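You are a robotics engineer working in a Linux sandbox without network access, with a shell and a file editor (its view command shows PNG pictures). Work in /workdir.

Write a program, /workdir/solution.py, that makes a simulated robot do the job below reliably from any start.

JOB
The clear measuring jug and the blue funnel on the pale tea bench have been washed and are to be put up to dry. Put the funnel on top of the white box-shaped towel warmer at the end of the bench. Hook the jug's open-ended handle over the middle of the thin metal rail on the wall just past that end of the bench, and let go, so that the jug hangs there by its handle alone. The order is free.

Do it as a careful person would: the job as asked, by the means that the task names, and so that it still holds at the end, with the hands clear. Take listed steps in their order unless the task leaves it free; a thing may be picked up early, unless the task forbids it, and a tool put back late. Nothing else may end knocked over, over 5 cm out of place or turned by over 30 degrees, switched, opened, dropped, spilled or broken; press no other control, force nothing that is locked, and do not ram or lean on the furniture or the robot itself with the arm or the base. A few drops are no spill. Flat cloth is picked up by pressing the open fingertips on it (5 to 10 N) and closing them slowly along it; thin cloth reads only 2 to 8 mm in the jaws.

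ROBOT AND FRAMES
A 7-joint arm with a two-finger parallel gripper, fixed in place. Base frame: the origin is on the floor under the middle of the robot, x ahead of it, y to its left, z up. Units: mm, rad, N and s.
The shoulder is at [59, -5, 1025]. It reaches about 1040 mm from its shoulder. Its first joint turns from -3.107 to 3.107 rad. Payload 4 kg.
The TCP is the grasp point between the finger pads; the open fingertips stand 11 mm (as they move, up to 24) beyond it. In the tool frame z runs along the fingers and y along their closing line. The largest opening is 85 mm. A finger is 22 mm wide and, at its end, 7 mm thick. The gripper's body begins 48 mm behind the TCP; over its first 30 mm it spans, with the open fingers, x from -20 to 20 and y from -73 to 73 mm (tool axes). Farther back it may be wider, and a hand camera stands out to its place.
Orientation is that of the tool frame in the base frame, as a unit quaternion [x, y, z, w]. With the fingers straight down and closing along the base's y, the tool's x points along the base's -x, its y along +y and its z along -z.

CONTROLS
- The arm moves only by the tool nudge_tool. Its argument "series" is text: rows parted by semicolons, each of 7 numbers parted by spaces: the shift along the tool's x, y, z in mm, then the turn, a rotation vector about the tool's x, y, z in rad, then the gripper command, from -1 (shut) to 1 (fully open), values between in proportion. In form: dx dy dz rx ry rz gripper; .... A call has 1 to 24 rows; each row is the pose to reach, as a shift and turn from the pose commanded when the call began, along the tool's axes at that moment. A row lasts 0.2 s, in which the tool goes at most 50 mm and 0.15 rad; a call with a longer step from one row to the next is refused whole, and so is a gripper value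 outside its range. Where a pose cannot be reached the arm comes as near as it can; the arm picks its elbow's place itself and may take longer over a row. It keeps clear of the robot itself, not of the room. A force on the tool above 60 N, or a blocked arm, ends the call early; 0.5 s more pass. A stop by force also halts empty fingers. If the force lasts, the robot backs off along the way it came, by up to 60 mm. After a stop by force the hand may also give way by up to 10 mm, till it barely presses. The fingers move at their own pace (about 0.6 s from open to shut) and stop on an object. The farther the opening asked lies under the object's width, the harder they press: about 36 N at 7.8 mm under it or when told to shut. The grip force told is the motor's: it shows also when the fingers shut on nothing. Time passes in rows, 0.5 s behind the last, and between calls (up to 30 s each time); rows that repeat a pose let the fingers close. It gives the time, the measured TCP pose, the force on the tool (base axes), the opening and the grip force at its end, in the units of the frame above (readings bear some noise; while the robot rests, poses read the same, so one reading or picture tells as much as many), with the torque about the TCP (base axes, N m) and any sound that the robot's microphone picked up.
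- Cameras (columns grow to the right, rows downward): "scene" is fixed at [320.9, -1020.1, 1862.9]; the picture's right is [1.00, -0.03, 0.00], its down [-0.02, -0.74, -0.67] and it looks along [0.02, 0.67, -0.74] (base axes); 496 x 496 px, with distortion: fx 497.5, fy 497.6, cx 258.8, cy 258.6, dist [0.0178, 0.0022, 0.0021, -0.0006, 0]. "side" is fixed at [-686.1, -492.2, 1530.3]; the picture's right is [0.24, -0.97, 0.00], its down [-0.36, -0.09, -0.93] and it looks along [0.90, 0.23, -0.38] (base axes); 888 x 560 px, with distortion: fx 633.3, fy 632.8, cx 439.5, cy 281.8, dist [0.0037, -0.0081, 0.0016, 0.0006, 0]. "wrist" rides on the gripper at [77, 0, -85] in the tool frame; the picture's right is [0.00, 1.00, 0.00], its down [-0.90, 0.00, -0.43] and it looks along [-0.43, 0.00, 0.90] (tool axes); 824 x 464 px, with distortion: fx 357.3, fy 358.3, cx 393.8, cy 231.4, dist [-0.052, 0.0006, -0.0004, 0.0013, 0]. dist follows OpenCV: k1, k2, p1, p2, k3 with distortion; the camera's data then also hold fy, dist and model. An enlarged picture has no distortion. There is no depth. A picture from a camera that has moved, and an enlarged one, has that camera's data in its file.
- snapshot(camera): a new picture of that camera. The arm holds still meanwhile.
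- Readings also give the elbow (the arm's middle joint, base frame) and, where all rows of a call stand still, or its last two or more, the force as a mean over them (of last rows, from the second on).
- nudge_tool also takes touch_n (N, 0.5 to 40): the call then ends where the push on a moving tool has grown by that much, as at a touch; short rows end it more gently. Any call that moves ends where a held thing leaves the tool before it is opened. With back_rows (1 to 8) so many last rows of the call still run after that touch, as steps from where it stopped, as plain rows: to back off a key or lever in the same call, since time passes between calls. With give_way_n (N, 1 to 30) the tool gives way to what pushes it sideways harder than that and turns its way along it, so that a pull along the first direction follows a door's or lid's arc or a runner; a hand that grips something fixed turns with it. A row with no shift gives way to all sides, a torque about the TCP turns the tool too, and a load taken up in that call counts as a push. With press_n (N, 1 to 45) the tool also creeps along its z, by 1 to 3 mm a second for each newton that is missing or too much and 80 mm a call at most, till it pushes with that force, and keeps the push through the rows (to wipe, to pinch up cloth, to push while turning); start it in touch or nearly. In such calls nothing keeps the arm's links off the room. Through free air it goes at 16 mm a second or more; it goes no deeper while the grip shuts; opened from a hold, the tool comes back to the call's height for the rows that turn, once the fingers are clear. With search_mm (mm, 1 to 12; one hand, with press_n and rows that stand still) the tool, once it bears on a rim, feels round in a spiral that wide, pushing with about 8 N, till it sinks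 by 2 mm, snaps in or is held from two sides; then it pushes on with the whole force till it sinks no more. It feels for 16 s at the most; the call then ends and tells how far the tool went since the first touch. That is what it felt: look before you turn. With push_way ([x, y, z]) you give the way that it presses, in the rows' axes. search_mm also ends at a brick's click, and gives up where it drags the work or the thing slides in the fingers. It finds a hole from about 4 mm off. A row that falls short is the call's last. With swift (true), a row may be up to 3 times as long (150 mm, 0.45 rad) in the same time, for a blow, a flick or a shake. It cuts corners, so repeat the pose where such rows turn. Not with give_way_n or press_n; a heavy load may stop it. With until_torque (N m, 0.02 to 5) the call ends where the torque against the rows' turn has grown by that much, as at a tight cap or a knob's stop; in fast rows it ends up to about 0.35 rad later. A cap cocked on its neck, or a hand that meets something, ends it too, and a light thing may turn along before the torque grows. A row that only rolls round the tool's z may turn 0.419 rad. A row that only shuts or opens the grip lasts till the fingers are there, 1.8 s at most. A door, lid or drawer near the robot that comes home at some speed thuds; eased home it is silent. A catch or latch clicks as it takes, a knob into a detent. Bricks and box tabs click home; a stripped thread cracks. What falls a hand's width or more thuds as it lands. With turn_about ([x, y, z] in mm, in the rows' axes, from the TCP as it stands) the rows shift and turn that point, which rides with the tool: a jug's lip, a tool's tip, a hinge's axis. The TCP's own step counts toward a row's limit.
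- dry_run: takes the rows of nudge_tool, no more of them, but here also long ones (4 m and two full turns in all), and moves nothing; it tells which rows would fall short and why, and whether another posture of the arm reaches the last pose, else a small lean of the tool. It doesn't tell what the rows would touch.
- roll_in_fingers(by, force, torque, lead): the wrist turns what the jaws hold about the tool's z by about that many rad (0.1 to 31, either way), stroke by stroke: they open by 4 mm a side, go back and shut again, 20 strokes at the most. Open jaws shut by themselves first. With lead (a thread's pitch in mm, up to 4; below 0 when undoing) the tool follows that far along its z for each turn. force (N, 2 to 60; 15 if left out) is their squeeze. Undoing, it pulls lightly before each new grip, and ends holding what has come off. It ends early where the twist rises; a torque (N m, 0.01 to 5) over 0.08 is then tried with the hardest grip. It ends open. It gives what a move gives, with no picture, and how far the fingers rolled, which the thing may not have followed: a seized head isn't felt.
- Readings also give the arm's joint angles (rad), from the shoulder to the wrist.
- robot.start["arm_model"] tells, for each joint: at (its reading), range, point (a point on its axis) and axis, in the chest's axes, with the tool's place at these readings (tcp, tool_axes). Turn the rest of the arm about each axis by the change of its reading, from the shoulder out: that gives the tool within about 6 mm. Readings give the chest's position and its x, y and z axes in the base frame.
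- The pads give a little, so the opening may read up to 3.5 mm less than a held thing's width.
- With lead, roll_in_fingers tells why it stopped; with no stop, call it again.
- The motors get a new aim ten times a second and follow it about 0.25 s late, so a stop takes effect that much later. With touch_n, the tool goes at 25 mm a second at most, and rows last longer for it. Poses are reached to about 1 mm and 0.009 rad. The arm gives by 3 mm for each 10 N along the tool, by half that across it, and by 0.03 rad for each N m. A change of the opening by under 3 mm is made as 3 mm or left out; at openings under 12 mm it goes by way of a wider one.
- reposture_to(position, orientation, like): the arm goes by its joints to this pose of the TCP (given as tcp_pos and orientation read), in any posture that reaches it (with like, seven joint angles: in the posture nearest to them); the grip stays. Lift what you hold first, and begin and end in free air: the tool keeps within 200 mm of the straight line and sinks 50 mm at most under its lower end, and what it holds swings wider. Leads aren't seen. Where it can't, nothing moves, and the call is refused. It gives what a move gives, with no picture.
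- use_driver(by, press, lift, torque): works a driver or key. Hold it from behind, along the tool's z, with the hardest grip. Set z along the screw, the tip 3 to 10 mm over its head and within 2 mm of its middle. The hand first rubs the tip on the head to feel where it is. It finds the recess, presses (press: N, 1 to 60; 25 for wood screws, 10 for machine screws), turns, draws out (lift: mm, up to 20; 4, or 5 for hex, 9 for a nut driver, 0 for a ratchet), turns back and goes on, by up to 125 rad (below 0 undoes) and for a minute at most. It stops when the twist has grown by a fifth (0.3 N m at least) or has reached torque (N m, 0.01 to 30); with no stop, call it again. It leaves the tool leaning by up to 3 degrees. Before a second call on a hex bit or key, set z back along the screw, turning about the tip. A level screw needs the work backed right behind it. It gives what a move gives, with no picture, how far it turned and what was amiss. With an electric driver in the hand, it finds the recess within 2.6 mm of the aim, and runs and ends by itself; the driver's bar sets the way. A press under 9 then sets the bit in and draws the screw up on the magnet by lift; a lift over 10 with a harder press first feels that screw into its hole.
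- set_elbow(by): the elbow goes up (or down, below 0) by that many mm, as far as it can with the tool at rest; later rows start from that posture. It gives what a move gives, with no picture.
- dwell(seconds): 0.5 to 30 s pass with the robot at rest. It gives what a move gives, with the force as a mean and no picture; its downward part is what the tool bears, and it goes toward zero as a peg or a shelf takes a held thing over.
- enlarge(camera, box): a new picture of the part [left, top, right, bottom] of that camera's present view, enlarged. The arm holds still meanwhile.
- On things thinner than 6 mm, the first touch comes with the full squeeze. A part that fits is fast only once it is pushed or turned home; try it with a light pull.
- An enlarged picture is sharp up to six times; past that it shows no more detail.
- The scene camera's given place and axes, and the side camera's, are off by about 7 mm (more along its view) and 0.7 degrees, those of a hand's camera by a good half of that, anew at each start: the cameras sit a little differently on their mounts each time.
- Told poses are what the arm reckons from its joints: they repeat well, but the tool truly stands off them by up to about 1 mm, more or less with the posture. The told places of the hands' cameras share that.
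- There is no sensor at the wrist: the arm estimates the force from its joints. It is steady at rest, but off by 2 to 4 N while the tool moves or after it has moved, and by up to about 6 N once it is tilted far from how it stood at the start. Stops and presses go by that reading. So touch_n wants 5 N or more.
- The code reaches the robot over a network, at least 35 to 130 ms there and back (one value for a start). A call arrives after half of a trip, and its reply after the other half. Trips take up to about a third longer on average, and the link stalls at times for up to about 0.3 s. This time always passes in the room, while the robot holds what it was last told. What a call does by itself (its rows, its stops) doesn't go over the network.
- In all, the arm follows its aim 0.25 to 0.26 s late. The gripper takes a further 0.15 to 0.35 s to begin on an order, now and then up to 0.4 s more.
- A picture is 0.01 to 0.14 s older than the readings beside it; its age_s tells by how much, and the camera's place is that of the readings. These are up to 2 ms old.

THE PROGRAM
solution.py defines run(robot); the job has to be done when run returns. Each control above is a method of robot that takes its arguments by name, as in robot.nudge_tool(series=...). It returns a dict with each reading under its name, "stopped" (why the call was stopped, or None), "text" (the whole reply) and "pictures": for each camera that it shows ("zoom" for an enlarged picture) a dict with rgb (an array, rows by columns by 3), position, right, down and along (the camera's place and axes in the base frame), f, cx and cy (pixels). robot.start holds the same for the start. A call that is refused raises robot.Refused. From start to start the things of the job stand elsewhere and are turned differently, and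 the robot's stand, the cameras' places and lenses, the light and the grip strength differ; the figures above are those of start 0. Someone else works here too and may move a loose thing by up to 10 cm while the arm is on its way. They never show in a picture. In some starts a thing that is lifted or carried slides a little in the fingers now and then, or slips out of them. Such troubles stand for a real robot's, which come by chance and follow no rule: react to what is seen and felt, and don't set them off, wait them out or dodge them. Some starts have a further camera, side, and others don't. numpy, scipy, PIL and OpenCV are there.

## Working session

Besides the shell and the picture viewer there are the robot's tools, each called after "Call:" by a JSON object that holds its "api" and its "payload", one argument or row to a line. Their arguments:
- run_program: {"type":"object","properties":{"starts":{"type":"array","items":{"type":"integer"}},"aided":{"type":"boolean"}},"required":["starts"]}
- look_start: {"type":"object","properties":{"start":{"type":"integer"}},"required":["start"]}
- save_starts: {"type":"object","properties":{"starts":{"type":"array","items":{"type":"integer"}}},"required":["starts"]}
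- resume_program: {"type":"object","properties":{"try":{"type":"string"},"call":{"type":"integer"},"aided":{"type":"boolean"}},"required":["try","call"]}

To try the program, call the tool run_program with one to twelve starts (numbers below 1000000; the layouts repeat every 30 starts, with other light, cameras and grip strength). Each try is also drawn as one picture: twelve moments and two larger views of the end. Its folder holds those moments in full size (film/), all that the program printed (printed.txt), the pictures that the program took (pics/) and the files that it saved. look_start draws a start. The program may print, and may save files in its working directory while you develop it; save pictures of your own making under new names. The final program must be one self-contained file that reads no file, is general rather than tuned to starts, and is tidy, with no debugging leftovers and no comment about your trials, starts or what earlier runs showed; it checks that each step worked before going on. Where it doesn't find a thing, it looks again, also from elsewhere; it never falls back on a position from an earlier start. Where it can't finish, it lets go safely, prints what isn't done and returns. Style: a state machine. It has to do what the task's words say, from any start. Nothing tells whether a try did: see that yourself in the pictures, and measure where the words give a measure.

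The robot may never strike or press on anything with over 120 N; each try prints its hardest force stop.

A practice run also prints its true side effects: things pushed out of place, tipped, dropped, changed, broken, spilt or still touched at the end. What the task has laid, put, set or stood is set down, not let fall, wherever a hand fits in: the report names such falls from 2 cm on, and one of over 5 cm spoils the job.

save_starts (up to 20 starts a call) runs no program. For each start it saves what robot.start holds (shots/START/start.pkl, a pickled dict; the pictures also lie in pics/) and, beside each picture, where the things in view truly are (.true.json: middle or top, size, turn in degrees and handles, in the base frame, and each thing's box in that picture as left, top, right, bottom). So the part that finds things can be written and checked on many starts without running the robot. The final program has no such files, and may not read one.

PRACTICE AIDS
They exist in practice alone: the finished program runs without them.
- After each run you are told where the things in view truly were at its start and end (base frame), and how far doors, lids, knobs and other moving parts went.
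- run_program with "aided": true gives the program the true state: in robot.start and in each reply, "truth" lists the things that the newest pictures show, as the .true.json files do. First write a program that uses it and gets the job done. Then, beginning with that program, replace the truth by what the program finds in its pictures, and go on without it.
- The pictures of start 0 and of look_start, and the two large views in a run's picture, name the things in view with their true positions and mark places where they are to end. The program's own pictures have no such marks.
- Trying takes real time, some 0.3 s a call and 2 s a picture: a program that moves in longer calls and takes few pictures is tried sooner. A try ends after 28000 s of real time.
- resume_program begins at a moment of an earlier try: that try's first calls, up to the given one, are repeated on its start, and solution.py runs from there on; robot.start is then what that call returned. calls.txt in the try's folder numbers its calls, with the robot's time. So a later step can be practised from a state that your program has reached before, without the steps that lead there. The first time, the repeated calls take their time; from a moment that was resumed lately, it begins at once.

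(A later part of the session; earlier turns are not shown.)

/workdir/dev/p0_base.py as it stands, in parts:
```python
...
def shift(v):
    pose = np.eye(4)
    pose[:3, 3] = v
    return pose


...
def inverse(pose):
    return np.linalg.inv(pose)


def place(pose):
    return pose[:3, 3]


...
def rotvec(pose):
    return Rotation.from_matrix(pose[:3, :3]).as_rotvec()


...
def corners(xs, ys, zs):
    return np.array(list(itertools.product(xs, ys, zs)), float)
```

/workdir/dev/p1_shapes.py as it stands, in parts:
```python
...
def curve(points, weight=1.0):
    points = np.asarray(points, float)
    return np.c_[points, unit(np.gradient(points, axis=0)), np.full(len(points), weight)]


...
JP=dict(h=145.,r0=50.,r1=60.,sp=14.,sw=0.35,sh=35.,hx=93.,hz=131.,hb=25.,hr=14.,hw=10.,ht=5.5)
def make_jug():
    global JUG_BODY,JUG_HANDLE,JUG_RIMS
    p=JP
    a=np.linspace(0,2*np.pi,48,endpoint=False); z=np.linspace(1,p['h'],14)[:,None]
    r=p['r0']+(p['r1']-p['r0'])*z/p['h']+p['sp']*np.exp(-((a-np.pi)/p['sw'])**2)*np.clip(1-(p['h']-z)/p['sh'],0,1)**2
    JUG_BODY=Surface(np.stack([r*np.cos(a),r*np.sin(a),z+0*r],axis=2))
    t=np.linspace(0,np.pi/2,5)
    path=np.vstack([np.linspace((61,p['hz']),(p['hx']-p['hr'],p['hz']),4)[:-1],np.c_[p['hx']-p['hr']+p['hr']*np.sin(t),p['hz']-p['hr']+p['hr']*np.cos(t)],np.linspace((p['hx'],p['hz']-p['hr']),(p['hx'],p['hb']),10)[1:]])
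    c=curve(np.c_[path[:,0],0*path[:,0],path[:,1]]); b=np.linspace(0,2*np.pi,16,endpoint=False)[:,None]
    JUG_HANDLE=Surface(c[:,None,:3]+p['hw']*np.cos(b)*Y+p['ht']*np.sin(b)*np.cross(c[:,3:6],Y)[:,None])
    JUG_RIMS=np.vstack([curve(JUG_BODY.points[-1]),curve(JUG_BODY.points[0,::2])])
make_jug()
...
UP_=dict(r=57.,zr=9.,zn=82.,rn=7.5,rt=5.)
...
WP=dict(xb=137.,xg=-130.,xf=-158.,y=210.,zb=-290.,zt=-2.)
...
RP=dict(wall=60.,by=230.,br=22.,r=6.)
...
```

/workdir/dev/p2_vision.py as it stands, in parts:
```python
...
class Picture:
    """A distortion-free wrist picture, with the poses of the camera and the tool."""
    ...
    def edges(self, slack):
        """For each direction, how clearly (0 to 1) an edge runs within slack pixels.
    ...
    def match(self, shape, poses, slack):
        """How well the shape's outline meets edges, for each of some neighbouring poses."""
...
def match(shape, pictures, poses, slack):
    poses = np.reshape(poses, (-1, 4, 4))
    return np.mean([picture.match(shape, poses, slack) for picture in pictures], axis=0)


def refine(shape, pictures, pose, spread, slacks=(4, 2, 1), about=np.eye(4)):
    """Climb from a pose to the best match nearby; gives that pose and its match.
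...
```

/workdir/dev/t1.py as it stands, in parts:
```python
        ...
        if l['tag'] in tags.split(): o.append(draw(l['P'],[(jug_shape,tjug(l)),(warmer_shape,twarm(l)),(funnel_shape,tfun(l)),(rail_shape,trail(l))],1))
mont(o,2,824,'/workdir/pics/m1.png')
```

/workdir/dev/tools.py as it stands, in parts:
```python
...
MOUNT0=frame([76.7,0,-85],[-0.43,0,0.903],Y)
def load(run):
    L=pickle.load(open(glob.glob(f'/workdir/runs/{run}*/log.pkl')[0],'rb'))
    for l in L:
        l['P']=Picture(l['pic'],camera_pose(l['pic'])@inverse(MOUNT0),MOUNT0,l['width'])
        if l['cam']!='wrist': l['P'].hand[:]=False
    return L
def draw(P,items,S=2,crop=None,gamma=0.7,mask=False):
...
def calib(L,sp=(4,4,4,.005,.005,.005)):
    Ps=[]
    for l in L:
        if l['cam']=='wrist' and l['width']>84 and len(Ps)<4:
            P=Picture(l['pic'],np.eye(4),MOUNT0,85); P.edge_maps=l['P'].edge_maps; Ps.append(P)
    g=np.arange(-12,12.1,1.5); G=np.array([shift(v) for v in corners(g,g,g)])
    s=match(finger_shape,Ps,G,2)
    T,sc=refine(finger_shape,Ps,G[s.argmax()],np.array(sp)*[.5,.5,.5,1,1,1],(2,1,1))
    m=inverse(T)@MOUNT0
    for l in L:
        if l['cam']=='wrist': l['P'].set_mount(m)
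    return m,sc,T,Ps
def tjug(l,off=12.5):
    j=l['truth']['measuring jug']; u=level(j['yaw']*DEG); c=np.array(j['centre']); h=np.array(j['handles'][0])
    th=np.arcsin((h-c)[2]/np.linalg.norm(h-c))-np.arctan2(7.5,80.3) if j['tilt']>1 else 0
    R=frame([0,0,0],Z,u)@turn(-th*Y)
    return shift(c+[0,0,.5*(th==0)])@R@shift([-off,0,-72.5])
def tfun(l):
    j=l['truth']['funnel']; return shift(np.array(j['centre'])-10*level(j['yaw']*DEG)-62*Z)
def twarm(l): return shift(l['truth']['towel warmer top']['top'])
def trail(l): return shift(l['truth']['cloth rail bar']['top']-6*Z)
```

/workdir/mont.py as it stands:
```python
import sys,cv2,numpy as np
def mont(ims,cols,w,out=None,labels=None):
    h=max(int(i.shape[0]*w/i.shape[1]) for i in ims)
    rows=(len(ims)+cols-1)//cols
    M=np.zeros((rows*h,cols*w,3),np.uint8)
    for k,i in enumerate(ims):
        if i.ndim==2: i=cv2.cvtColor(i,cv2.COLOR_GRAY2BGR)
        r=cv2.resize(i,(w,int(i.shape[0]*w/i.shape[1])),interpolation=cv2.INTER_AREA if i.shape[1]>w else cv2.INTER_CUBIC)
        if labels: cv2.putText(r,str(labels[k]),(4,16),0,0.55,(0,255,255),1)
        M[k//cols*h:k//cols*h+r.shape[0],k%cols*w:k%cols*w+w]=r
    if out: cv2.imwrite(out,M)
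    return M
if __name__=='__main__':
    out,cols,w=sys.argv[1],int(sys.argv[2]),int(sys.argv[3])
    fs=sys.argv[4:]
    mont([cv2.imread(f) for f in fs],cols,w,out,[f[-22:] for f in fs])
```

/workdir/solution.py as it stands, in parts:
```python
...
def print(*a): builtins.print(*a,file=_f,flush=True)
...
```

Call:
{"api": "run_program", "payload": {
  "starts": [1,2,3,5,6,9,10,14],
  "aided": true
}}

```text
start 1: the program ran to its end; ended at 70 s after 38 calls; force stops 0; side effects: none; picture: runs/008_start1/film.png
truly, at the start (base frame, mm): funnel middle [244.0, -697.0, 862.0], turned 129.0 degrees; towel warmer top top [492.0, -560.0, 1140.0], turned -90.0 degrees; measuring jug middle [213.0, -427.0, 872.0], turned 49.0 degrees; cloth rail bar top [624.0, 150.0, 1083.0], turned -90.0 degrees; light switch rocker middle [676.0, -190.0, 1343.0], turned to 7.0 degrees (shut -7.0, open 7.0)
truly, at the end (base frame, mm): funnel middle [244.0, -697.0, 862.0], turned 129.0 degrees; towel warmer top top [492.0, -560.0, 1140.0], turned -90.0 degrees; measuring jug middle [602.0, 161.0, 997.0], turned 10.0 degrees; cloth rail bar top [624.0, 150.0, 1083.0], turned -90.0 degrees; light switch rocker middle [676.0, -190.0, 1343.0], turned to 7.0 degrees (shut -7.0, open 7.0)
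truly, parts that move: light switch rocker turns from -7 (shut) to 7 (open) degrees: 7 at the start, 7 to 7 on the way, 7 at the end; towel warmer door turns from 0 (shut) to 110 (open) degrees: 0 at the start, 0 to 0 on the way, 0 at the end; towel warmer switch turns from -7 (shut) to 7 (open) degrees: -7 at the start, -7 to -7 on the way, -7 at the end; towel chest top drawer slides from 0 (shut) to 370 (open) mm: 0 at the start, 0 to 0 on the way, 0 at the end

start 2: the program ran to its end; ended at 55 s after 38 calls; force stops 0; side effects: none; picture: runs/008_start2/film.png
truly, at the start (base frame, mm): funnel middle [221.0, -693.0, 862.0], turned 12.0 degrees; towel warmer top top [492.0, -560.0, 1140.0], turned -90.0 degrees; measuring jug middle [163.0, -469.0, 872.0], turned -88.0 degrees; cloth rail bar top [624.0, 150.0, 1083.0], turned -90.0 degrees; light switch rocker middle [676.0, -190.0, 1343.0], turned to 7.0 degrees (shut -7.0, open 7.0)
truly, at the end (base frame, mm): funnel middle [221.0, -693.0, 862.0], turned 12.0 degrees; towel warmer top top [492.0, -560.0, 1140.0], turned -90.0 degrees; measuring jug middle [602.0, 139.0, 997.0], turned -11.0 degrees; cloth rail bar top [624.0, 150.0, 1083.0], turned -90.0 degrees; light switch rocker middle [676.0, -190.0, 1343.0], turned to 7.0 degrees (shut -7.0, open 7.0)
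truly, parts that move: light switch rocker turns from -7 (shut) to 7 (open) degrees: 7 at the start, 7 to 7 on the way, 7 at the end; towel warmer door turns from 0 (shut) to 110 (open) degrees: 0 at the start, 0 to 0 on the way, 0 at the end; towel warmer switch turns from -7 (shut) to 7 (open) degrees: -7 at the start, -7 to -7 on the way, -7 at the end; towel chest top drawer slides from 0 (shut) to 370 (open) mm: 0 at the start, 0 to 0 on the way, 0 at the end

start 3: the program ran to its end; ended at 91 s after 46 calls; force stops 0; side effects: none; picture: runs/008_start3/film.png
truly, at the start (base frame, mm): funnel middle [260.0, -676.0, 862.0], turned 20.0 degrees; towel warmer top top [492.0, -560.0, 1140.0], turned -90.0 degrees; measuring jug middle [203.0, -426.0, 872.0], turned 51.0 degrees; cloth rail bar top [624.0, 150.0, 1083.0], turned -90.0 degrees; light switch rocker middle [676.0, -190.0, 1343.0], turned to 7.0 degrees (shut -7.0, open 7.0)
truly, at the end (base frame, mm): funnel middle [260.0, -676.0, 862.0], turned 20.0 degrees; towel warmer top top [492.0, -560.0, 1140.0], turned -90.0 degrees; measuring jug middle [601.0, 154.0, 998.0], turned 5.0 degrees; cloth rail bar top [624.0, 150.0, 1083.0], turned -90.0 degrees; light switch rocker middle [676.0, -190.0, 1343.0], turned to 7.0 degrees (shut -7.0, open 7.0)
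truly, parts that move: light switch rocker turns from -7 (shut) to 7 (open) degrees: 7 at the start, 7 to 7 on the way, 7 at the end; towel warmer door turns from 0 (shut) to 110 (open) degrees: 0 at the start, 0 to 0 on the way, 0 at the end; towel warmer switch turns from -7 (shut) to 7 (open) degrees: -7 at the start, -7 to -7 on the way, -7 at the end; towel chest top drawer slides from 0 (shut) to 370 (open) mm: 0 at the start, 0 to 0 on the way, 0 at the end

start 5: the program ran to its end; ended at 65 s after 38 calls; force stops 0; side effects: none; picture: runs/008_start5/film.png
truly, at the start (base frame, mm): funnel middle [214.0, -770.0, 862.0], turned 84.0 degrees; towel warmer top top [492.0, -610.0, 1140.0], turned -90.0 degrees; measuring jug middle [239.0, -499.0, 872.0], turned 23.0 degrees; cloth rail bar top [624.0, 100.0, 1083.0], turned -90.0 degrees; light switch rocker middle [676.0, -240.0, 1343.0], turned to 7.0 degrees (shut -7.0, open 7.0)
truly, at the end (base frame, mm): funnel middle [214.0, -770.0, 862.0], turned 84.0 degrees; towel warmer top top [492.0, -610.0, 1140.0], turned -90.0 degrees; measuring jug middle [602.0, 114.0, 996.0], turned 11.0 degrees; cloth rail bar top [624.0, 100.0, 1083.0], turned -90.0 degrees; light switch rocker middle [676.0, -240.0, 1343.0], turned to 7.0 degrees (shut -7.0, open 7.0)
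truly, parts that move: light switch rocker turns from -7 (shut) to 7 (open) degrees: 7 at the start, 7 to 7 on the way, 7 at the end; towel warmer door turns from 0 (shut) to 110 (open) degrees: -0 at the start, -0 to -0 on the way, -0 at the end; towel warmer switch turns from -7 (shut) to 7 (open) degrees: -7 at the start, -7 to -7 on the way, -7 at the end; towel chest top drawer slides from 0 (shut) to 370 (open) mm: 0 at the start, 0 to 0 on the way, 0 at the end

start 6: the program ran to its end; ended at 56 s after 38 calls; force stops 0; side effects: none; picture: runs/008_start6/film.png
truly, at the start (base frame, mm): funnel middle [277.0, -772.0, 862.0], turned 65.0 degrees; towel warmer top top [542.0, -610.0, 1140.0], turned -90.0 degrees; measuring jug middle [270.0, -514.0, 872.0], turned -54.0 degrees; cloth rail bar top [674.0, 100.0, 1083.0], turned -90.0 degrees
truly, at the end (base frame, mm): funnel middle [277.0, -772.0, 862.0], turned 65.0 degrees; towel warmer top top [542.0, -610.0, 1140.0], turned -90.0 degrees; measuring jug middle [651.0, 93.0, 998.0], turned -2.0 degrees; cloth rail bar top [674.0, 100.0, 1083.0], turned -90.0 degrees; light switch rocker middle [726.0, -240.0, 1343.0], turned to 7.0 degrees (shut -7.0, open 7.0)
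truly, parts that move: light switch rocker turns from -7 (shut) to 7 (open) degrees: 7 at the start, 7 to 7 on the way, 7 at the end; towel warmer door turns from 0 (shut) to 110 (open) degrees: 0 at the start, 0 to 0 on the way, 0 at the end; towel warmer switch turns from -7 (shut) to 7 (open) degrees: -7 at the start, -7 to -7 on the way, -7 at the end; towel chest top drawer slides from 0 (shut) to 370 (open) mm: 0 at the start, 0 to 0 on the way, 0 at the end

start 9: the program ran to its end; ended at 81 s after 46 calls; force stops 0; side effects: none; picture: runs/008_start9/film.png
truly, at the start (base frame, mm): funnel middle [216.0, -723.0, 862.0], turned 46.0 degrees; towel warmer top top [492.0, -560.0, 1140.0], turned -90.0 degrees; measuring jug middle [209.0, -445.0, 872.0], turned -170.0 degrees; cloth rail bar top [624.0, 150.0, 1083.0], turned -90.0 degrees; light switch rocker middle [676.0, -190.0, 1343.0], turned to 7.0 degrees (shut -7.0, open 7.0)
truly, at the end (base frame, mm): funnel middle [216.0, -723.0, 862.0], turned 46.0 degrees; towel warmer top top [492.0, -560.0, 1140.0], turned -90.0 degrees; measuring jug middle [601.0, 147.0, 997.0], turned -6.0 degrees; cloth rail bar top [624.0, 150.0, 1083.0], turned -90.0 degrees; light switch rocker middle [676.0, -190.0, 1343.0], turned to 7.0 degrees (shut -7.0, open 7.0)
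truly, parts that move: light switch rocker turns from -7 (shut) to 7 (open) degrees: 7 at the start, 7 to 7 on the way, 7 at the end; towel warmer door turns from 0 (shut) to 110 (open) degrees: 0 at the start, 0 to 0 on the way, 0 at the end; towel warmer switch turns from -7 (shut) to 7 (open) degrees: -7 at the start, -7 to -7 on the way, -7 at the end; towel chest top drawer slides from 0 (shut) to 370 (open) mm: 0 at the start, 0 to 0 on the way, 0 at the end

start 10: the program ran to its end; ended at 65 s after 38 calls; force stops 0; side effects: none; picture: runs/008_start10/film.png
truly, at the start (base frame, mm): funnel middle [166.0, -673.0, 862.0], turned 168.0 degrees; towel warmer top top [492.0, -560.0, 1140.0], turned -90.0 degrees; measuring jug middle [184.0, -466.0, 872.0], turned -118.0 degrees; cloth rail bar top [624.0, 150.0, 1083.0], turned -90.0 degrees; light switch rocker middle [676.0, -190.0, 1343.0], turned to 7.0 degrees (shut -7.0, open 7.0)
truly, at the end (base frame, mm): funnel middle [166.0, -673.0, 862.0], turned 168.0 degrees; towel warmer top top [492.0, -560.0, 1140.0], turned -90.0 degrees; measuring jug middle [603.0, 136.0, 996.0], turned -12.0 degrees; cloth rail bar top [624.0, 150.0, 1083.0], turned -90.0 degrees; light switch rocker middle [676.0, -190.0, 1343.0], turned to 7.0 degrees (shut -7.0, open 7.0)
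truly, parts that move: light switch rocker turns from -7 (shut) to 7 (open) degrees: 7 at the start, 7 to 7 on the way, 7 at the end; towel warmer door turns from 0 (shut) to 110 (open) degrees: 0 at the start, 0 to 0 on the way, 0 at the end; towel chest top drawer slides from 0 (shut) to 370 (open) mm: 0 at the start, 0 to 0 on the way, 0 at the end

start 14: the program ran to its end; ended at 60 s after 38 calls; force stops 0; side effects: none; picture: runs/008_start14/film.png
truly, at the start (base frame, mm): funnel middle [268.0, -670.0, 862.0], turned -138.0 degrees; towel warmer top top [542.0, -560.0, 1140.0], turned -90.0 degrees; measuring jug middle [233.0, -408.0, 872.0], turned -10.0 degrees; cloth rail bar top [674.0, 150.0, 1083.0], turned -90.0 degrees
truly, at the end (base frame, mm): funnel middle [268.0, -670.0, 862.0], turned -138.0 degrees; towel warmer top top [542.0, -560.0, 1140.0], turned -90.0 degrees; measuring jug middle [651.0, 146.0, 998.0], turned -4.0 degrees; cloth rail bar top [674.0, 150.0, 1083.0], turned -90.0 degrees; light switch rocker middle [726.0, -190.0, 1343.0], turned to 7.0 degrees (shut -7.0, open 7.0)
truly, parts that move: light switch rocker turns from -7 (shut) to 7 (open) degrees: 7 at the start, 7 to 7 on the way, 7 at the end; towel warmer door turns from 0 (shut) to 110 (open) degrees: 0 at the start, 0 to 0 on the way, 0 at the end; towel warmer switch turns from -7 (shut) to 7 (open) degrees: -7 at the start, -7 to -7 on the way, -7 at the end; towel chest top drawer slides from 0 (shut) to 370 (open) mm: 0 at the start, 0 to 0 on the way, 0 at the end
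```

```bash
cd /workdir; for r in runs/008*; do echo == $r; grep -E '^(high|pre|hover|shut|lift|turned|near|down|touch|end) JUG|REFU' $r/dbg.txt | sed -e 's/\.0\b//g' -e 's/\[\[.*\]\]//' -e 's/ JUG//' -e 's/in tool//' | uniq -f1 | tr '\n' '|' ; echo; done
```

```text
== runs/008_start1
high [213, -427, 872] 49 0   [ 13.  55. 255.] [ 93.  56. 246.]|pre [213, -427, 872] 49 0   [ 11.  54. 185.] [ 92.  55. 177.]|hover [213, -427, 872] 49 0   [ 13.  56. 114.] [ 93.  57. 106.]|shut [213, -424, 872] 51 0   [14. 52. 54.] [95. 49. 46.]|lift [211, -423, 911] 51 1   [14. 51. 54.] [95. 50. 47.]|turned [190, -393, 1090] -69 1   [14. 51. 56.] [95. 46. 49.]|near [451, 154, 1114] 12 13   [12. 50. 65.] [92. 35. 60.]|down [573, 154, 1020] 11 8   [13. 50. 68.] [92. 34. 63.]|touch [575, 154, 1017] 12 11   [14. 50. 68.] [93. 34. 59.]|end [602, 161, 997] 10 41   [-71. -10. 216.] [  8. -19. 219.]|
== runs/008_start10
high [184, -466, 872] -118 0   [ 13. -55. 254.] [ 93. -55. 246.]|pre [184, -466, 872] -118 0   [ 12. -55. 185.] [ 93. -56. 177.]|hover [184, -466, 872] -118 0   [ 13. -53. 115.] [ 94. -54. 107.]|shut [179, -466, 872] -120 0   [ 15. -51.  54.] [ 95. -49.  46.]|lift [180, -466, 911] -120 1   [ 14. -52.  55.] [ 95. -48.  48.]|turned [183, -395, 1092] -76 1   [ 15. -52.  54.] [ 94. -49.  47.]|near [450, 147, 1123] -5 14   [ 13. -51.  56.] [ 93. -43.  51.]|down [572, 145, 1026] -11 8   [ 13. -50.  63.] [ 92. -34.  58.]|touch [577, 144, 1016] -11 12   [ 15. -49.  62.] [ 93. -34.  52.]|end [603, 136, 996] -12 41   [-72.  14. 217.] [  7.  25. 220.]|
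== runs/008_start14
high [233, -408, 872] -10 0   [ 13. -56. 255.] [ 94. -56. 246.]|pre [233, -408, 872] -10 0   [ 12. -53. 184.] [ 93. -54. 176.]|hover [233, -408, 872] -10 0   [ 13. -56. 114.] [ 94. -56. 106.]|shut [235, -411, 873] -12 0   [ 15. -52.  54.] [ 95. -51.  47.]|lift [235, -412, 912] -12 1   [ 15. -51.  55.] [ 94. -50.  48.]|turned [233, -395, 1092] -75 1   [ 15. -52.  54.] [ 95. -50.  47.]|near [500, 147, 1125] -2 15   [ 15. -51.  55.] [ 95. -50.  47.]|down [622, 147, 1033] -1 10   [ 15. -51.  55.] [ 95. -50.  48.]|touch [627, 147, 1016] -2 12   [ 16. -52.  53.] [ 96. -50.  43.]|end [651, 146, 998] -4 42   [-72.   3. 215.] [  9.   7. 217.]|
== runs/008_start2
high [163, -469, 872] -88 0   [ 12. -55. 254.] [ 92. -56. 246.]|pre [163, -469, 872] -88 0   [ 13. -54. 185.] [ 93. -55. 177.]|hover [163, -469, 872] -88 0   [ 13. -55. 115.] [ 93. -56. 107.]|shut [160, -472, 873] -91 0   [ 15. -52.  53.] [ 95. -49.  46.]|lift [160, -471, 913] -90 1   [ 15. -52.  54.] [ 95. -48.  46.]|turned [182, -395, 1089] -80 1   [ 15. -50.  58.] [ 94. -41.  51.]|near [450, 145, 1121] -10 14   [ 14. -50.  59.] [ 94. -37.  52.]|down [572, 146, 1023] -11 8   [ 13. -49.  65.] [ 92. -34.  60.]|touch [575, 145, 1017] -11 10   [ 14. -49.  66.] [ 92. -34.  58.]|end [602, 139, 997] -11 41   [-72.  11. 216.] [  8.  22. 219.]|
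== runs/008_start3
high [203, -426, 872] 51 0   [ 12.  55. 254.] [ 93.  55. 247.]|pre [203, -426, 872] 51 0   [ 12.  55. 184.] [ 94.  56. 176.]|hover [206, -497, 872] 50 0   [-40. 102. 117.] [ 40. 104. 109.]|high [206, -497, 872] 50 0   [ 13.  54. 255.] [ 93.  55. 247.]|pre [206, -497, 872] 50 0   [ 12.  55. 184.] [ 92.  56. 176.]|hover [206, -497, 872] 50 0   [ 13.  55. 114.] [ 93.  56. 107.]|shut [205, -493, 873] 52 0   [15. 52. 54.] [95. 49. 46.]|lift [205, -493, 911] 53 1   [15. 52. 54.] [95. 48. 46.]|turned [189, -393, 1091] -71 1   [15. 52. 55.] [95. 49. 46.]|near [450, 153, 1125] 2 15   [15. 52. 54.] [95. 49. 47.]|down [573, 154, 1034] 2 10   [15. 51. 55.] [95. 49. 47.]|touch [576, 153, 1017] 2 11   [15. 52. 54.] [96. 49. 46.]|end [601, 154, 998] 5 41   [-71.  -4. 214.] [  9.  -8. 217.]|
== runs/008_start5
high [239, -499, 872] 23 0   [ 12.  53. 255.] [ 93.  53. 247.]|pre [239, -499, 872] 23 0   [ 12.  56. 183.] [ 93.  56. 175.]|hover [239, -499, 872] 23 0   [ 13.  55. 115.] [ 93.  55. 107.]|shut [239, -495, 873] 25 0   [15. 51. 53.] [95. 49. 46.]|lift [241, -494, 912] 26 1   [15. 51. 54.] [96. 48. 47.]|turned [191, -392, 1089] -64 1   [15. 50. 56.] [94. 36. 48.]|near [451, 106, 1117] 12 14   [13. 49. 63.] [92. 33. 56.]|down [572, 105, 1019] 11 8   [12. 49. 70.] [91. 34. 64.]|touch [574, 105, 1019] 11 9   [13. 49. 69.] [91. 33. 63.]|end [602, 114, 996] 11 41   [-72. -14. 216.] [  9. -25. 220.]|
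== runs/008_start6
high [270, -514, 872] -54 0   [ 13. -54. 254.] [ 93. -54. 245.]|pre [270, -514, 872] -54 0   [ 12. -56. 185.] [ 93. -56. 177.]|hover [270, -514, 872] -54 0   [ 12. -54. 115.] [ 92. -54. 107.]|shut [267, -518, 873] -57 0   [ 14. -51.  53.] [ 94. -47.  46.]|lift [267, -518, 912] -56 1   [ 14. -50.  54.] [ 95. -47.  47.]|turned [232, -395, 1092] -76 1   [ 15. -50.  54.] [ 95. -47.  47.]|near [500, 96, 1125] -2 15   [ 14. -51.  54.] [ 95. -48.  47.]|down [624, 95, 1034] -3 10   [ 15. -50.  54.] [ 95. -47.  47.]|touch [628, 95, 1014] -3 14   [ 17. -50.  52.] [ 97. -48.  40.]|end [651, 93, 998] -2 41   [-72.   7. 215.] [  8.   9. 218.]|
== runs/008_start9
high [209, -445, 872] -170 0   [ 13. -55. 254.] [ 94. -55. 245.]|pre [209, -445, 872] -170 0   [ 12. -55. 185.] [ 92. -56. 178.]|hover [213, -463, 873] -170 0   [ 11. -74. 114.] [ 92. -74. 107.]|high [223, -504, 872] -169 0   [ 12. -54. 255.] [ 92. -55. 247.]|pre [223, -504, 872] -169 0   [ 13. -56. 184.] [ 93. -57. 176.]|hover [223, -504, 872] -169 0   [ 12. -55. 114.] [ 92. -56. 107.]|shut [220, -502, 873] -171 0   [ 15. -52.  54.] [ 95. -50.  46.]|lift [220, -501, 911] -171 1   [ 15. -52.  55.] [ 95. -50.  48.]|turned [184, -395, 1092] -76 1   [ 15. -52.  55.] [ 95. -50.  48.]|near [450, 147, 1125] -2 15   [ 14. -52.  54.] [ 95. -50.  48.]|down [573, 147, 1033] -2 10   [ 15. -52.  55.] [ 95. -50.  47.]|touch [576, 147, 1016] -2 11   [ 15. -52.  55.] [ 95. -49.  46.]|end [601, 147, 997] -6 40   [-73.   2. 215.] [  8.   7. 219.]|
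```

```bash
cd /workdir/dev && cat > t2.py <<'E'
from tools import *
import tools
runs=['005','006']+['008_start%d/'%s for s in(1,2,3,5,6,9,10,14)]
D=[]
for r in runs:
    L=load(r.rstrip('/') if not r.endswith('/') else r[:-2]+'['+r[-2]+']/../'+r[:-1]+'/.'[:0]) if 0 else None
    L=pickle.load(open(glob.glob(f'/workdir/runs/{r}'+('' if r.endswith('/') else '*/')+'log.pkl')[0],'rb'))
    L=[l for l in L if l['width']>84][:4]
    Ps=[Picture(l['pic'],np.eye(4),MOUNT0,85) for l in L]
    g=np.arange(-12,12.1,1.5); G=np.array([shift(v) for v in corners(g,g,g)])
    T=G[match(finger_shape,Ps,G,2).argmax()]
    for P in Ps: P.edges(1); P.edge_maps.pop(2)
    D.append([Ps,T])
def tot(): return np.mean([match(finger_shape,Ps,T,0)[0] for Ps,T in D])
for it in range(4):
    for d in D: d[1],s=refine(finger_shape,d[0],d[1],[1,1,1,.004,.004,.004],(1,0,0),MOUNT0)
    for k in ('ys','yo','rear','xi','tip'):
        v0=FP[k]; vs=v0+np.linspace(-1,1,21); sc=[]
        for v in vs: FP[k]=v; sc.append(tot())
        FP[k]=round(float(vs[np.argmax(np.convolve(sc,[1,2,1],'same'))]),2)
    print(FP,tot())
E=np.array([np.r_[place(inverse(T)@MOUNT0)-place(MOUNT0),rotvec(inverse(T))/DEG] for _,T in D]); print(E,E.mean(0),E.std(0))
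E
python3 t2.py; python3 - <<'E'
s=open('/workdir/dev/tools.py').read()
s=s.replace("glob.glob(f'/workdir/runs/{run}*/log.pkl')[0]","sorted(glob.glob(f'/workdir/runs/{run}*/log.pkl'),key=len)[0]")
open('/workdir/dev/tools.py','w').write(s)
E
```

```text
{'yi': 42.6, 'ys': 44.4, 'yo': 49.6, 'tip': 10.9, 'rear': -26.4, 'px': 15.0, 'pz': -48.0, 'py': 17.5, 'xw': 11.0, 'xi': 10.5} 0.8099733893557424
{'yi': 42.6, 'ys': 44.4, 'yo': 49.6, 'tip': 10.9, 'rear': -26.4, 'px': 15.0, 'pz': -48.0, 'py': 17.5, 'xw': 11.0, 'xi': 10.5} 0.8210343137254903
{'yi': 42.6, 'ys': 44.4, 'yo': 49.6, 'tip': 10.9, 'rear': -26.4, 'px': 15.0, 'pz': -48.0, 'py': 17.5, 'xw': 11.0, 'xi': 10.5} 0.821390056022409
{'yi': 42.6, 'ys': 44.4, 'yo': 49.6, 'tip': 10.9, 'rear': -26.4, 'px': 15.0, 'pz': -48.0, 'py': 17.5, 'xw': 11.0, 'xi': 10.5} 0.821312324929972
[[ 0.39  3.7  -5.35 -0.22  0.41 -0.21]
 [ 3.19 -4.87 -2.99 -0.54  0.13  0.17]
 [-2.22  0.96 -2.14 -0.13  0.31  0.11]
 [-2.98 -2.34  4.19  0.35  0.01 -0.68]
 [ 3.73 -1.09  5.64 -0.13  0.11 -0.24]
 [-0.13 -3.32  5.77  0.57  0.47 -0.33]
 [-0.29 -3.36  2.19 -0.13  0.21  0.01]
 [ 3.77 -4.27  1.43 -0.01  0.27 -0.4 ]
 [-0.71 -4.99  1.24  0.03  0.14  0.06]
 [-1.18 -2.44  5.48 -0.18 -0.03 -0.08]] [ 0.36 -2.2   1.55 -0.04  0.2  -0.16] [2.3  2.61 3.73 0.29 0.15 0.25]
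```

```bash
cd /workdir/dev && sed -i "s/^FP=.*/FP=dict(yi=42.6,ys=44.4,yo=49.6,tip=10.9,rear=-26.4,xw=11.,xi=10.5)/" p1_shapes.py && sed -i "s/^RP=.*/RP=dict(wall=60.,by=280.,br=22.,r=6.)/; s/^WP=.*/WP=dict(xb=140.,xg=-140.,xf=-165.,y=210.,zb=-290.,zt=-2.)/" p1_shapes.py && python3 - <<'E'
s=open('tools.py').read()
s=s.replace("np.array(sp)*[.5,.5,.5,1,1,1],(2,1,1))","[1.5,1.5,1.5,.004,.004,.004],(2,1,0,0),MOUNT0)")
open('tools.py','w').write(s)
E
cat > t3.py <<'E'
from tools import *
runs=['005','006']+['008_start%d'%s for s in(1,2,3,5,6,9,10,14)]
J=[];F=[];W=[];R=[];M={}
for r in runs:
    L=load(r); M[r]=calib(L)[0]
    for l in L:
        t=l['tag']; P=l['P']; use=False
        if t in('top','hover','at','pre','obl','obl2') and not(r=='005' and t=='at'): J.append([P,tjug(l),tjug(l),r,t]); use=True
        if t in('bench','pre','obl') or (t=='top' and r=='005'): F.append([P,tfun(l),tfun(l),r,t]); use=True
        if t in('bench','warmer'): W.append([P,twarm(l),twarm(l),r,t]); use=True
        if t in('rail1','rail2','hung'): R.append([P,trail(l),trail(l),r,t]); use=True
        if use: P.edges(0); P.edge_maps={0:P.edge_maps[0]}
pickle.dump(M,open('mounts.pkl','wb'))
def opt(D,shape,par,mk,steps,spread,its=3):
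    for it in range(its):
        for k,st in steps.items():
            v0=par[k]; vs=v0+np.linspace(-st,st,15)/(1+it*.5); sc=[]
            for v in vs: par[k]=v; mk(); sc.append(np.mean([d[0].match(shape,d[1][None],0)[0] for d in D]))
            par[k]=round(float(vs[np.argmax(np.convolve(sc,[1,2,1],'same'))]),2); mk()
        print(par,max(sc))
        if spread is not None:
            for d in D: d[1],s=refine(shape,[d[0]],d[2],spread,(0,0))
opt(J,jug_shape,JP,make_jug,dict(r0=3,r1=2,sp=4,sw=.15,sh=15,hx=4,hz=6,hr=6,hw=3,ht=2),[1.5,1.5,0,0,0,.015],4)
E=np.array([np.r_[place(inverse(d[2])@d[1]),rotvec(inverse(d[2])@d[1])/DEG] for d in J]); print(np.median(E,0),E.std(0))
opt(F,funnel_shape,UP_,make_funnel,dict(r=2,zr=5,zn=8,rn=2,rt=2),[1.5,1.5,0,0,0,0])
opt(W,warmer_shape,WP,lambda:0,dict(xb=6,xg=6,xf=6,y=5,zb=20,zt=4),None)
opt(R,rail_shape,RP,lambda:0,dict(wall=10,by=6,br=4,r=2),None)
o=[draw(d[0],[(jug_shape,d[1])],2,'auto') for d in J if d[3] in('005','008_start2')][:6]
mont(o,3,620,'/workdir/pics/m1.png')
E
time python3 t3.py
```

```text
{'h': 145.0, 'r0': 49.14, 'r1': 58.86, 'sp': 15.71, 'sw': 0.35, 'sh': 26.43, 'hx': 93.57, 'hz': 135.29, 'hb': 25.0, 'hr': 14.0, 'hw': 11.71, 'ht': 5.79} 0.25258520147005575
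{'h': 145.0, 'r0': 49.43, 'r1': 58.86, 'sp': 14.57, 'sw': 0.35, 'sh': 20.72, 'hx': 93.57, 'hz': 135.29, 'hb': 25.0, 'hr': 14.0, 'hw': 11.71, 'ht': 5.79} 0.41264089572748275
{'h': 145.0, 'r0': 49.64, 'r1': 58.86, 'sp': 14.57, 'sw': 0.35, 'sh': 16.43, 'hx': 93.57, 'hz': 135.29, 'hb': 25.0, 'hr': 14.0, 'hw': 11.71, 'ht': 5.79} 0.4253022535964541
{'h': 145.0, 'r0': 49.64, 'r1': 58.86, 'sp': 14.57, 'sw': 0.35, 'sh': 16.43, 'hx': 93.57, 'hz': 135.29, 'hb': 25.0, 'hr': 14.0, 'hw': 11.71, 'ht': 5.79} 0.4310674185754279
[-0.54 -0.13  0.    0.    0.    0.25] [1.05 1.45 0.   0.   0.   0.57]
{'r': 57.0, 'zr': 13.29, 'zn': 88.86, 'rn': 8.07, 'rt': 5.29} 0.3609510791099183
{'r': 57.19, 'zr': 12.81, 'zn': 84.29, 'rn': 7.12, 'rt': 4.53} 0.5504819150017884
{'r': 58.05, 'zr': 10.67, 'zn': 84.86, 'rn': 7.26, 'rt': 4.53} 0.5938028403970509
{'xb': 137.43, 'xg': -135.71, 'xf': -164.14, 'y': 207.14, 'zb': -284.29, 'zt': -2.0} 0.30615764705882353
{'xb': 137.43, 'xg': -135.71, 'xf': -165.28, 'y': 207.14, 'zb': -280.48, 'zt': -2.38} 0.32084809586056645
{'xb': 137.86, 'xg': -135.71, 'xf': -165.71, 'y': 207.14, 'zb': -280.48, 'zt': -2.67} 0.3221440958605664
{'wall': 64.29, 'by': 279.14, 'br': 23.14, 'r': 4.29} 0.259546597193656
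{'wall': 63.34, 'by': 279.14, 'br': 24.66, 'r': 3.34} 0.27821838292426526
{'wall': 63.34, 'by': 281.71, 'br': 25.8, 'r': 3.48} 0.28573792220851046
real	0m38.372s
user	0m40.840s
sys	0m1.351s
```

View /workdir/pics/m1.png

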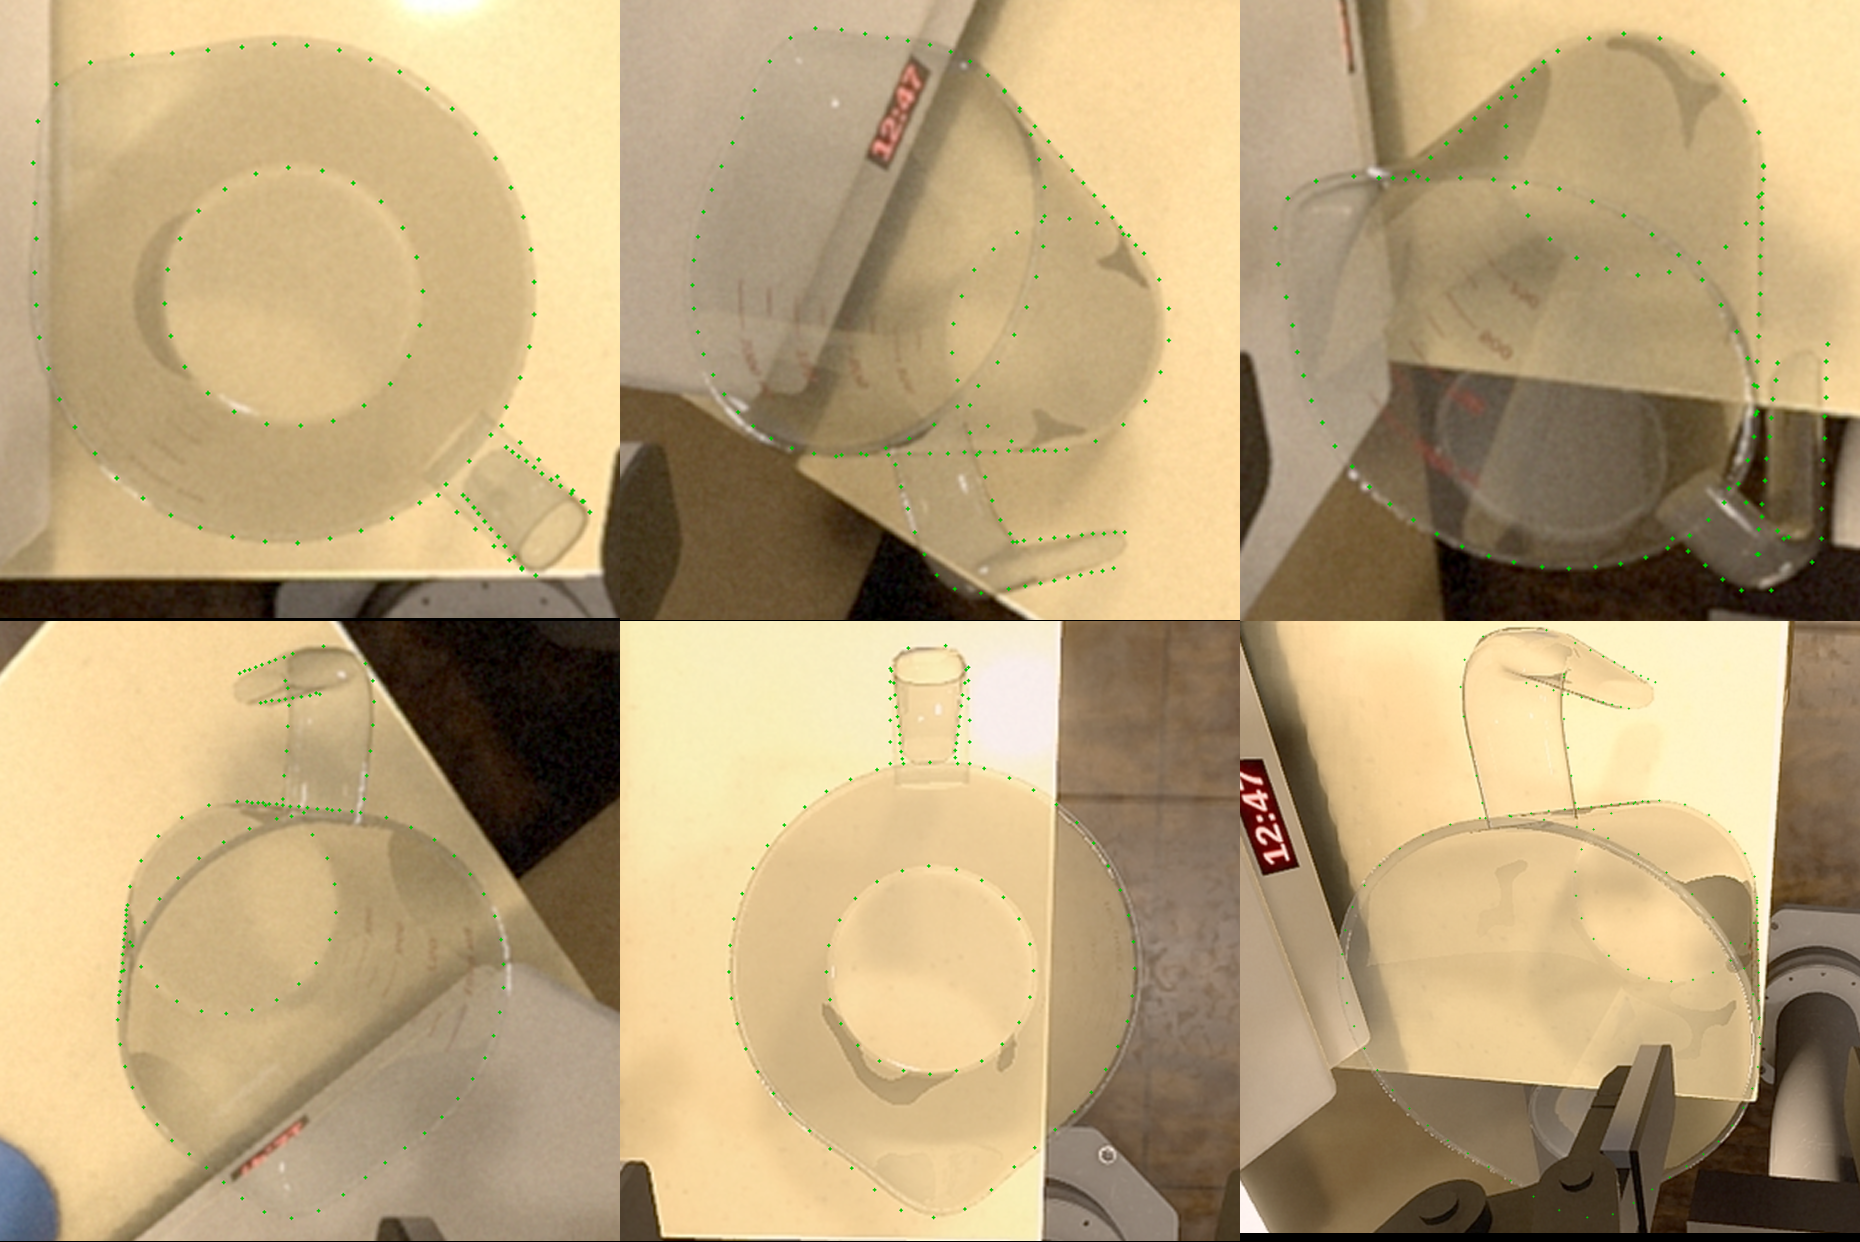

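```bash
cd /workdir/dev && python3 - <<'E'
import re
s=open('p1_shapes.py').read()
s=re.sub(r"^JP=.*","JP=dict(h=144.5,z0=2.,r0=49.6,r1=59.5,ri=57.5,sp=14.5,sw=0.35,sh=35.,hx=93.5,hz=135.3,hz0=135.3,hb=30.,hr=14.,hw=11.7,ht=5.8,hw2=10.,ht2=5.,hx2=93.5)",s,flags=re.M)
s=s.replace("(p['hx'],p['hb'])","(p['hx2'],p['hb'])").replace("np.linspace((61,p['hz'])","np.linspace((61,p['hz0'])")
s=s.replace("p['hw']*np.cos(b)*Y+p['ht']*np.sin(b)","np.linspace(p['hw'],p['hw2'],len(c))[:,None,None]*np.cos(b)*Y+np.linspace(p['ht'],p['ht2'],len(c))[:,None,None]*np.sin(b)")
s=s.replace("np.linspace(1,p['h'],14)","np.linspace(p['z0'],p['h'],14)")
s=s.replace("[curve(JUG_BODY.points[-1]),","[curve(JUG_BODY.points[-1]),curve(JUG_BODY.points[-1,::2]*[p['ri']/p['r1'],p['ri']/p['r1'],1]),")
open('p1_shapes.py','w').write(s)
E
cat > t3.py <<'E'
from tools import *
runs=['005','006']+['008_start%d'%s for s in(1,2,3,5,6,9,10,14)]
J=[]
for r in runs:
    L=load(r); calib(L)
    for l in L:
        t=l['tag']; P=l['P']
        if t in('top','hover','at','pre','obl','obl2') and not(r=='005' and t=='at'): J.append([P,tjug(l),tjug(l),r,t]); P.edges(0)
for it in range(5):
    for d in J: d[1],s=refine(jug_shape,[d[0]],d[2],[1.5,1.5,.7,0.003,0.003,.015],(2,1,0)); d[0].edge_maps={0:d[0].edge_maps[0]}
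    par=JP
    for k,st in dict(r0=2,r1=2,ri=2,z0=3,sp=4,sw=.15,sh=15,hx=3,hz=3,hz0=3,hr=6,hw=2,ht=2,hw2=2,ht2=2,hx2=4).items():
        v0=par[k]; vs=v0+np.linspace(-st,st,15)/(1+it*.5); sc=[]
        for v in vs: par[k]=v; make_jug(); sc.append(np.mean([d[0].match(jug_shape,d[1][None],0)[0] for d in J]))
        par[k]=round(float(vs[np.argmax(np.convolve(sc,[1,2,1],'same'))]),2); make_jug()
    print(par,max(sc))
E=np.array([np.r_[place(inverse(d[2])@d[1]),rotvec(inverse(d[2])@d[1])/DEG] for d in J]); print(np.median(E,0),E.std(0))
o=[draw(d[0],[(jug_shape,d[1])],1) for d in J if d[3] in('008_start3','008_start2') and d[4] in('hover','at')][:4]
o+=[cv2.cvtColor(d[0].edges(0).max(0),cv2.COLOR_GRAY2BGR) for d in J if d[3] in('008_start3','008_start2') and d[4] in('at',)][:2]
mont(o,2,824,'/workdir/pics/m1.png')
E
time python3 t3.py
```

```text
{'h': 144.5, 'z0': 2.0, 'r0': 49.89, 'r1': 59.5, 'ri': 59.21, 'sp': 12.21, 'sw': 0.35, 'sh': 43.57, 'hx': 93.5, 'hz': 135.3, 'hz0': 135.3, 'hb': 30.0, 'hr': 14.0, 'hw': 11.7, 'ht': 5.8, 'hw2': 10.29, 'ht2': 5.29, 'hx2': 92.93} 0.4549695606577587
{'h': 144.5, 'z0': 2.0, 'r0': 49.89, 'r1': 59.5, 'ri': 59.4, 'sp': 11.83, 'sw': 0.34, 'sh': 42.14, 'hx': 93.5, 'hz': 135.3, 'hz0': 135.3, 'hb': 30.0, 'hr': 14.0, 'hw': 11.7, 'ht': 5.8, 'hw2': 11.24, 'ht2': 5.48, 'hx2': 92.93} 0.49277251465337835
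{'h': 144.5, 'z0': 2.0, 'r0': 49.89, 'r1': 59.5, 'ri': 59.4, 'sp': 11.83, 'sw': 0.34, 'sh': 42.14, 'hx': 93.5, 'hz': 135.3, 'hz0': 135.3, 'hb': 30.0, 'hr': 14.0, 'hw': 11.7, 'ht': 5.8, 'hw2': 11.24, 'ht2': 5.48, 'hx2': 92.93} 0.5162732752789528
{'h': 144.5, 'z0': 2.0, 'r0': 49.89, 'r1': 59.5, 'ri': 59.51, 'sp': 11.83, 'sw': 0.33, 'sh': 42.14, 'hx': 93.5, 'hz': 135.3, 'hz0': 135.3, 'hb': 30.0, 'hr': 14.0, 'hw': 11.7, 'ht': 5.8, 'hw2': 11.24, 'ht2': 5.48, 'hx2': 92.93} 0.5143115162325883
{'h': 144.5, 'z0': 2.0, 'r0': 49.89, 'r1': 59.5, 'ri': 59.51, 'sp': 11.83, 'sw': 0.33, 'sh': 41.43, 'hx': 93.5, 'hz': 135.3, 'hz0': 135.3, 'hb': 30.0, 'hr': 14.0, 'hw': 11.7, 'ht': 5.8, 'hw2': 11.34, 'ht2': 5.48, 'hx2': 92.93} 0.5195137882562957
[-0.99  0.16  1.51 -0.05 -0.09  0.03] [1.28 1.37 0.96 0.2  0.21 0.94]
real	1m0.683s
user	1m0.596s
sys	0m4.200s
```

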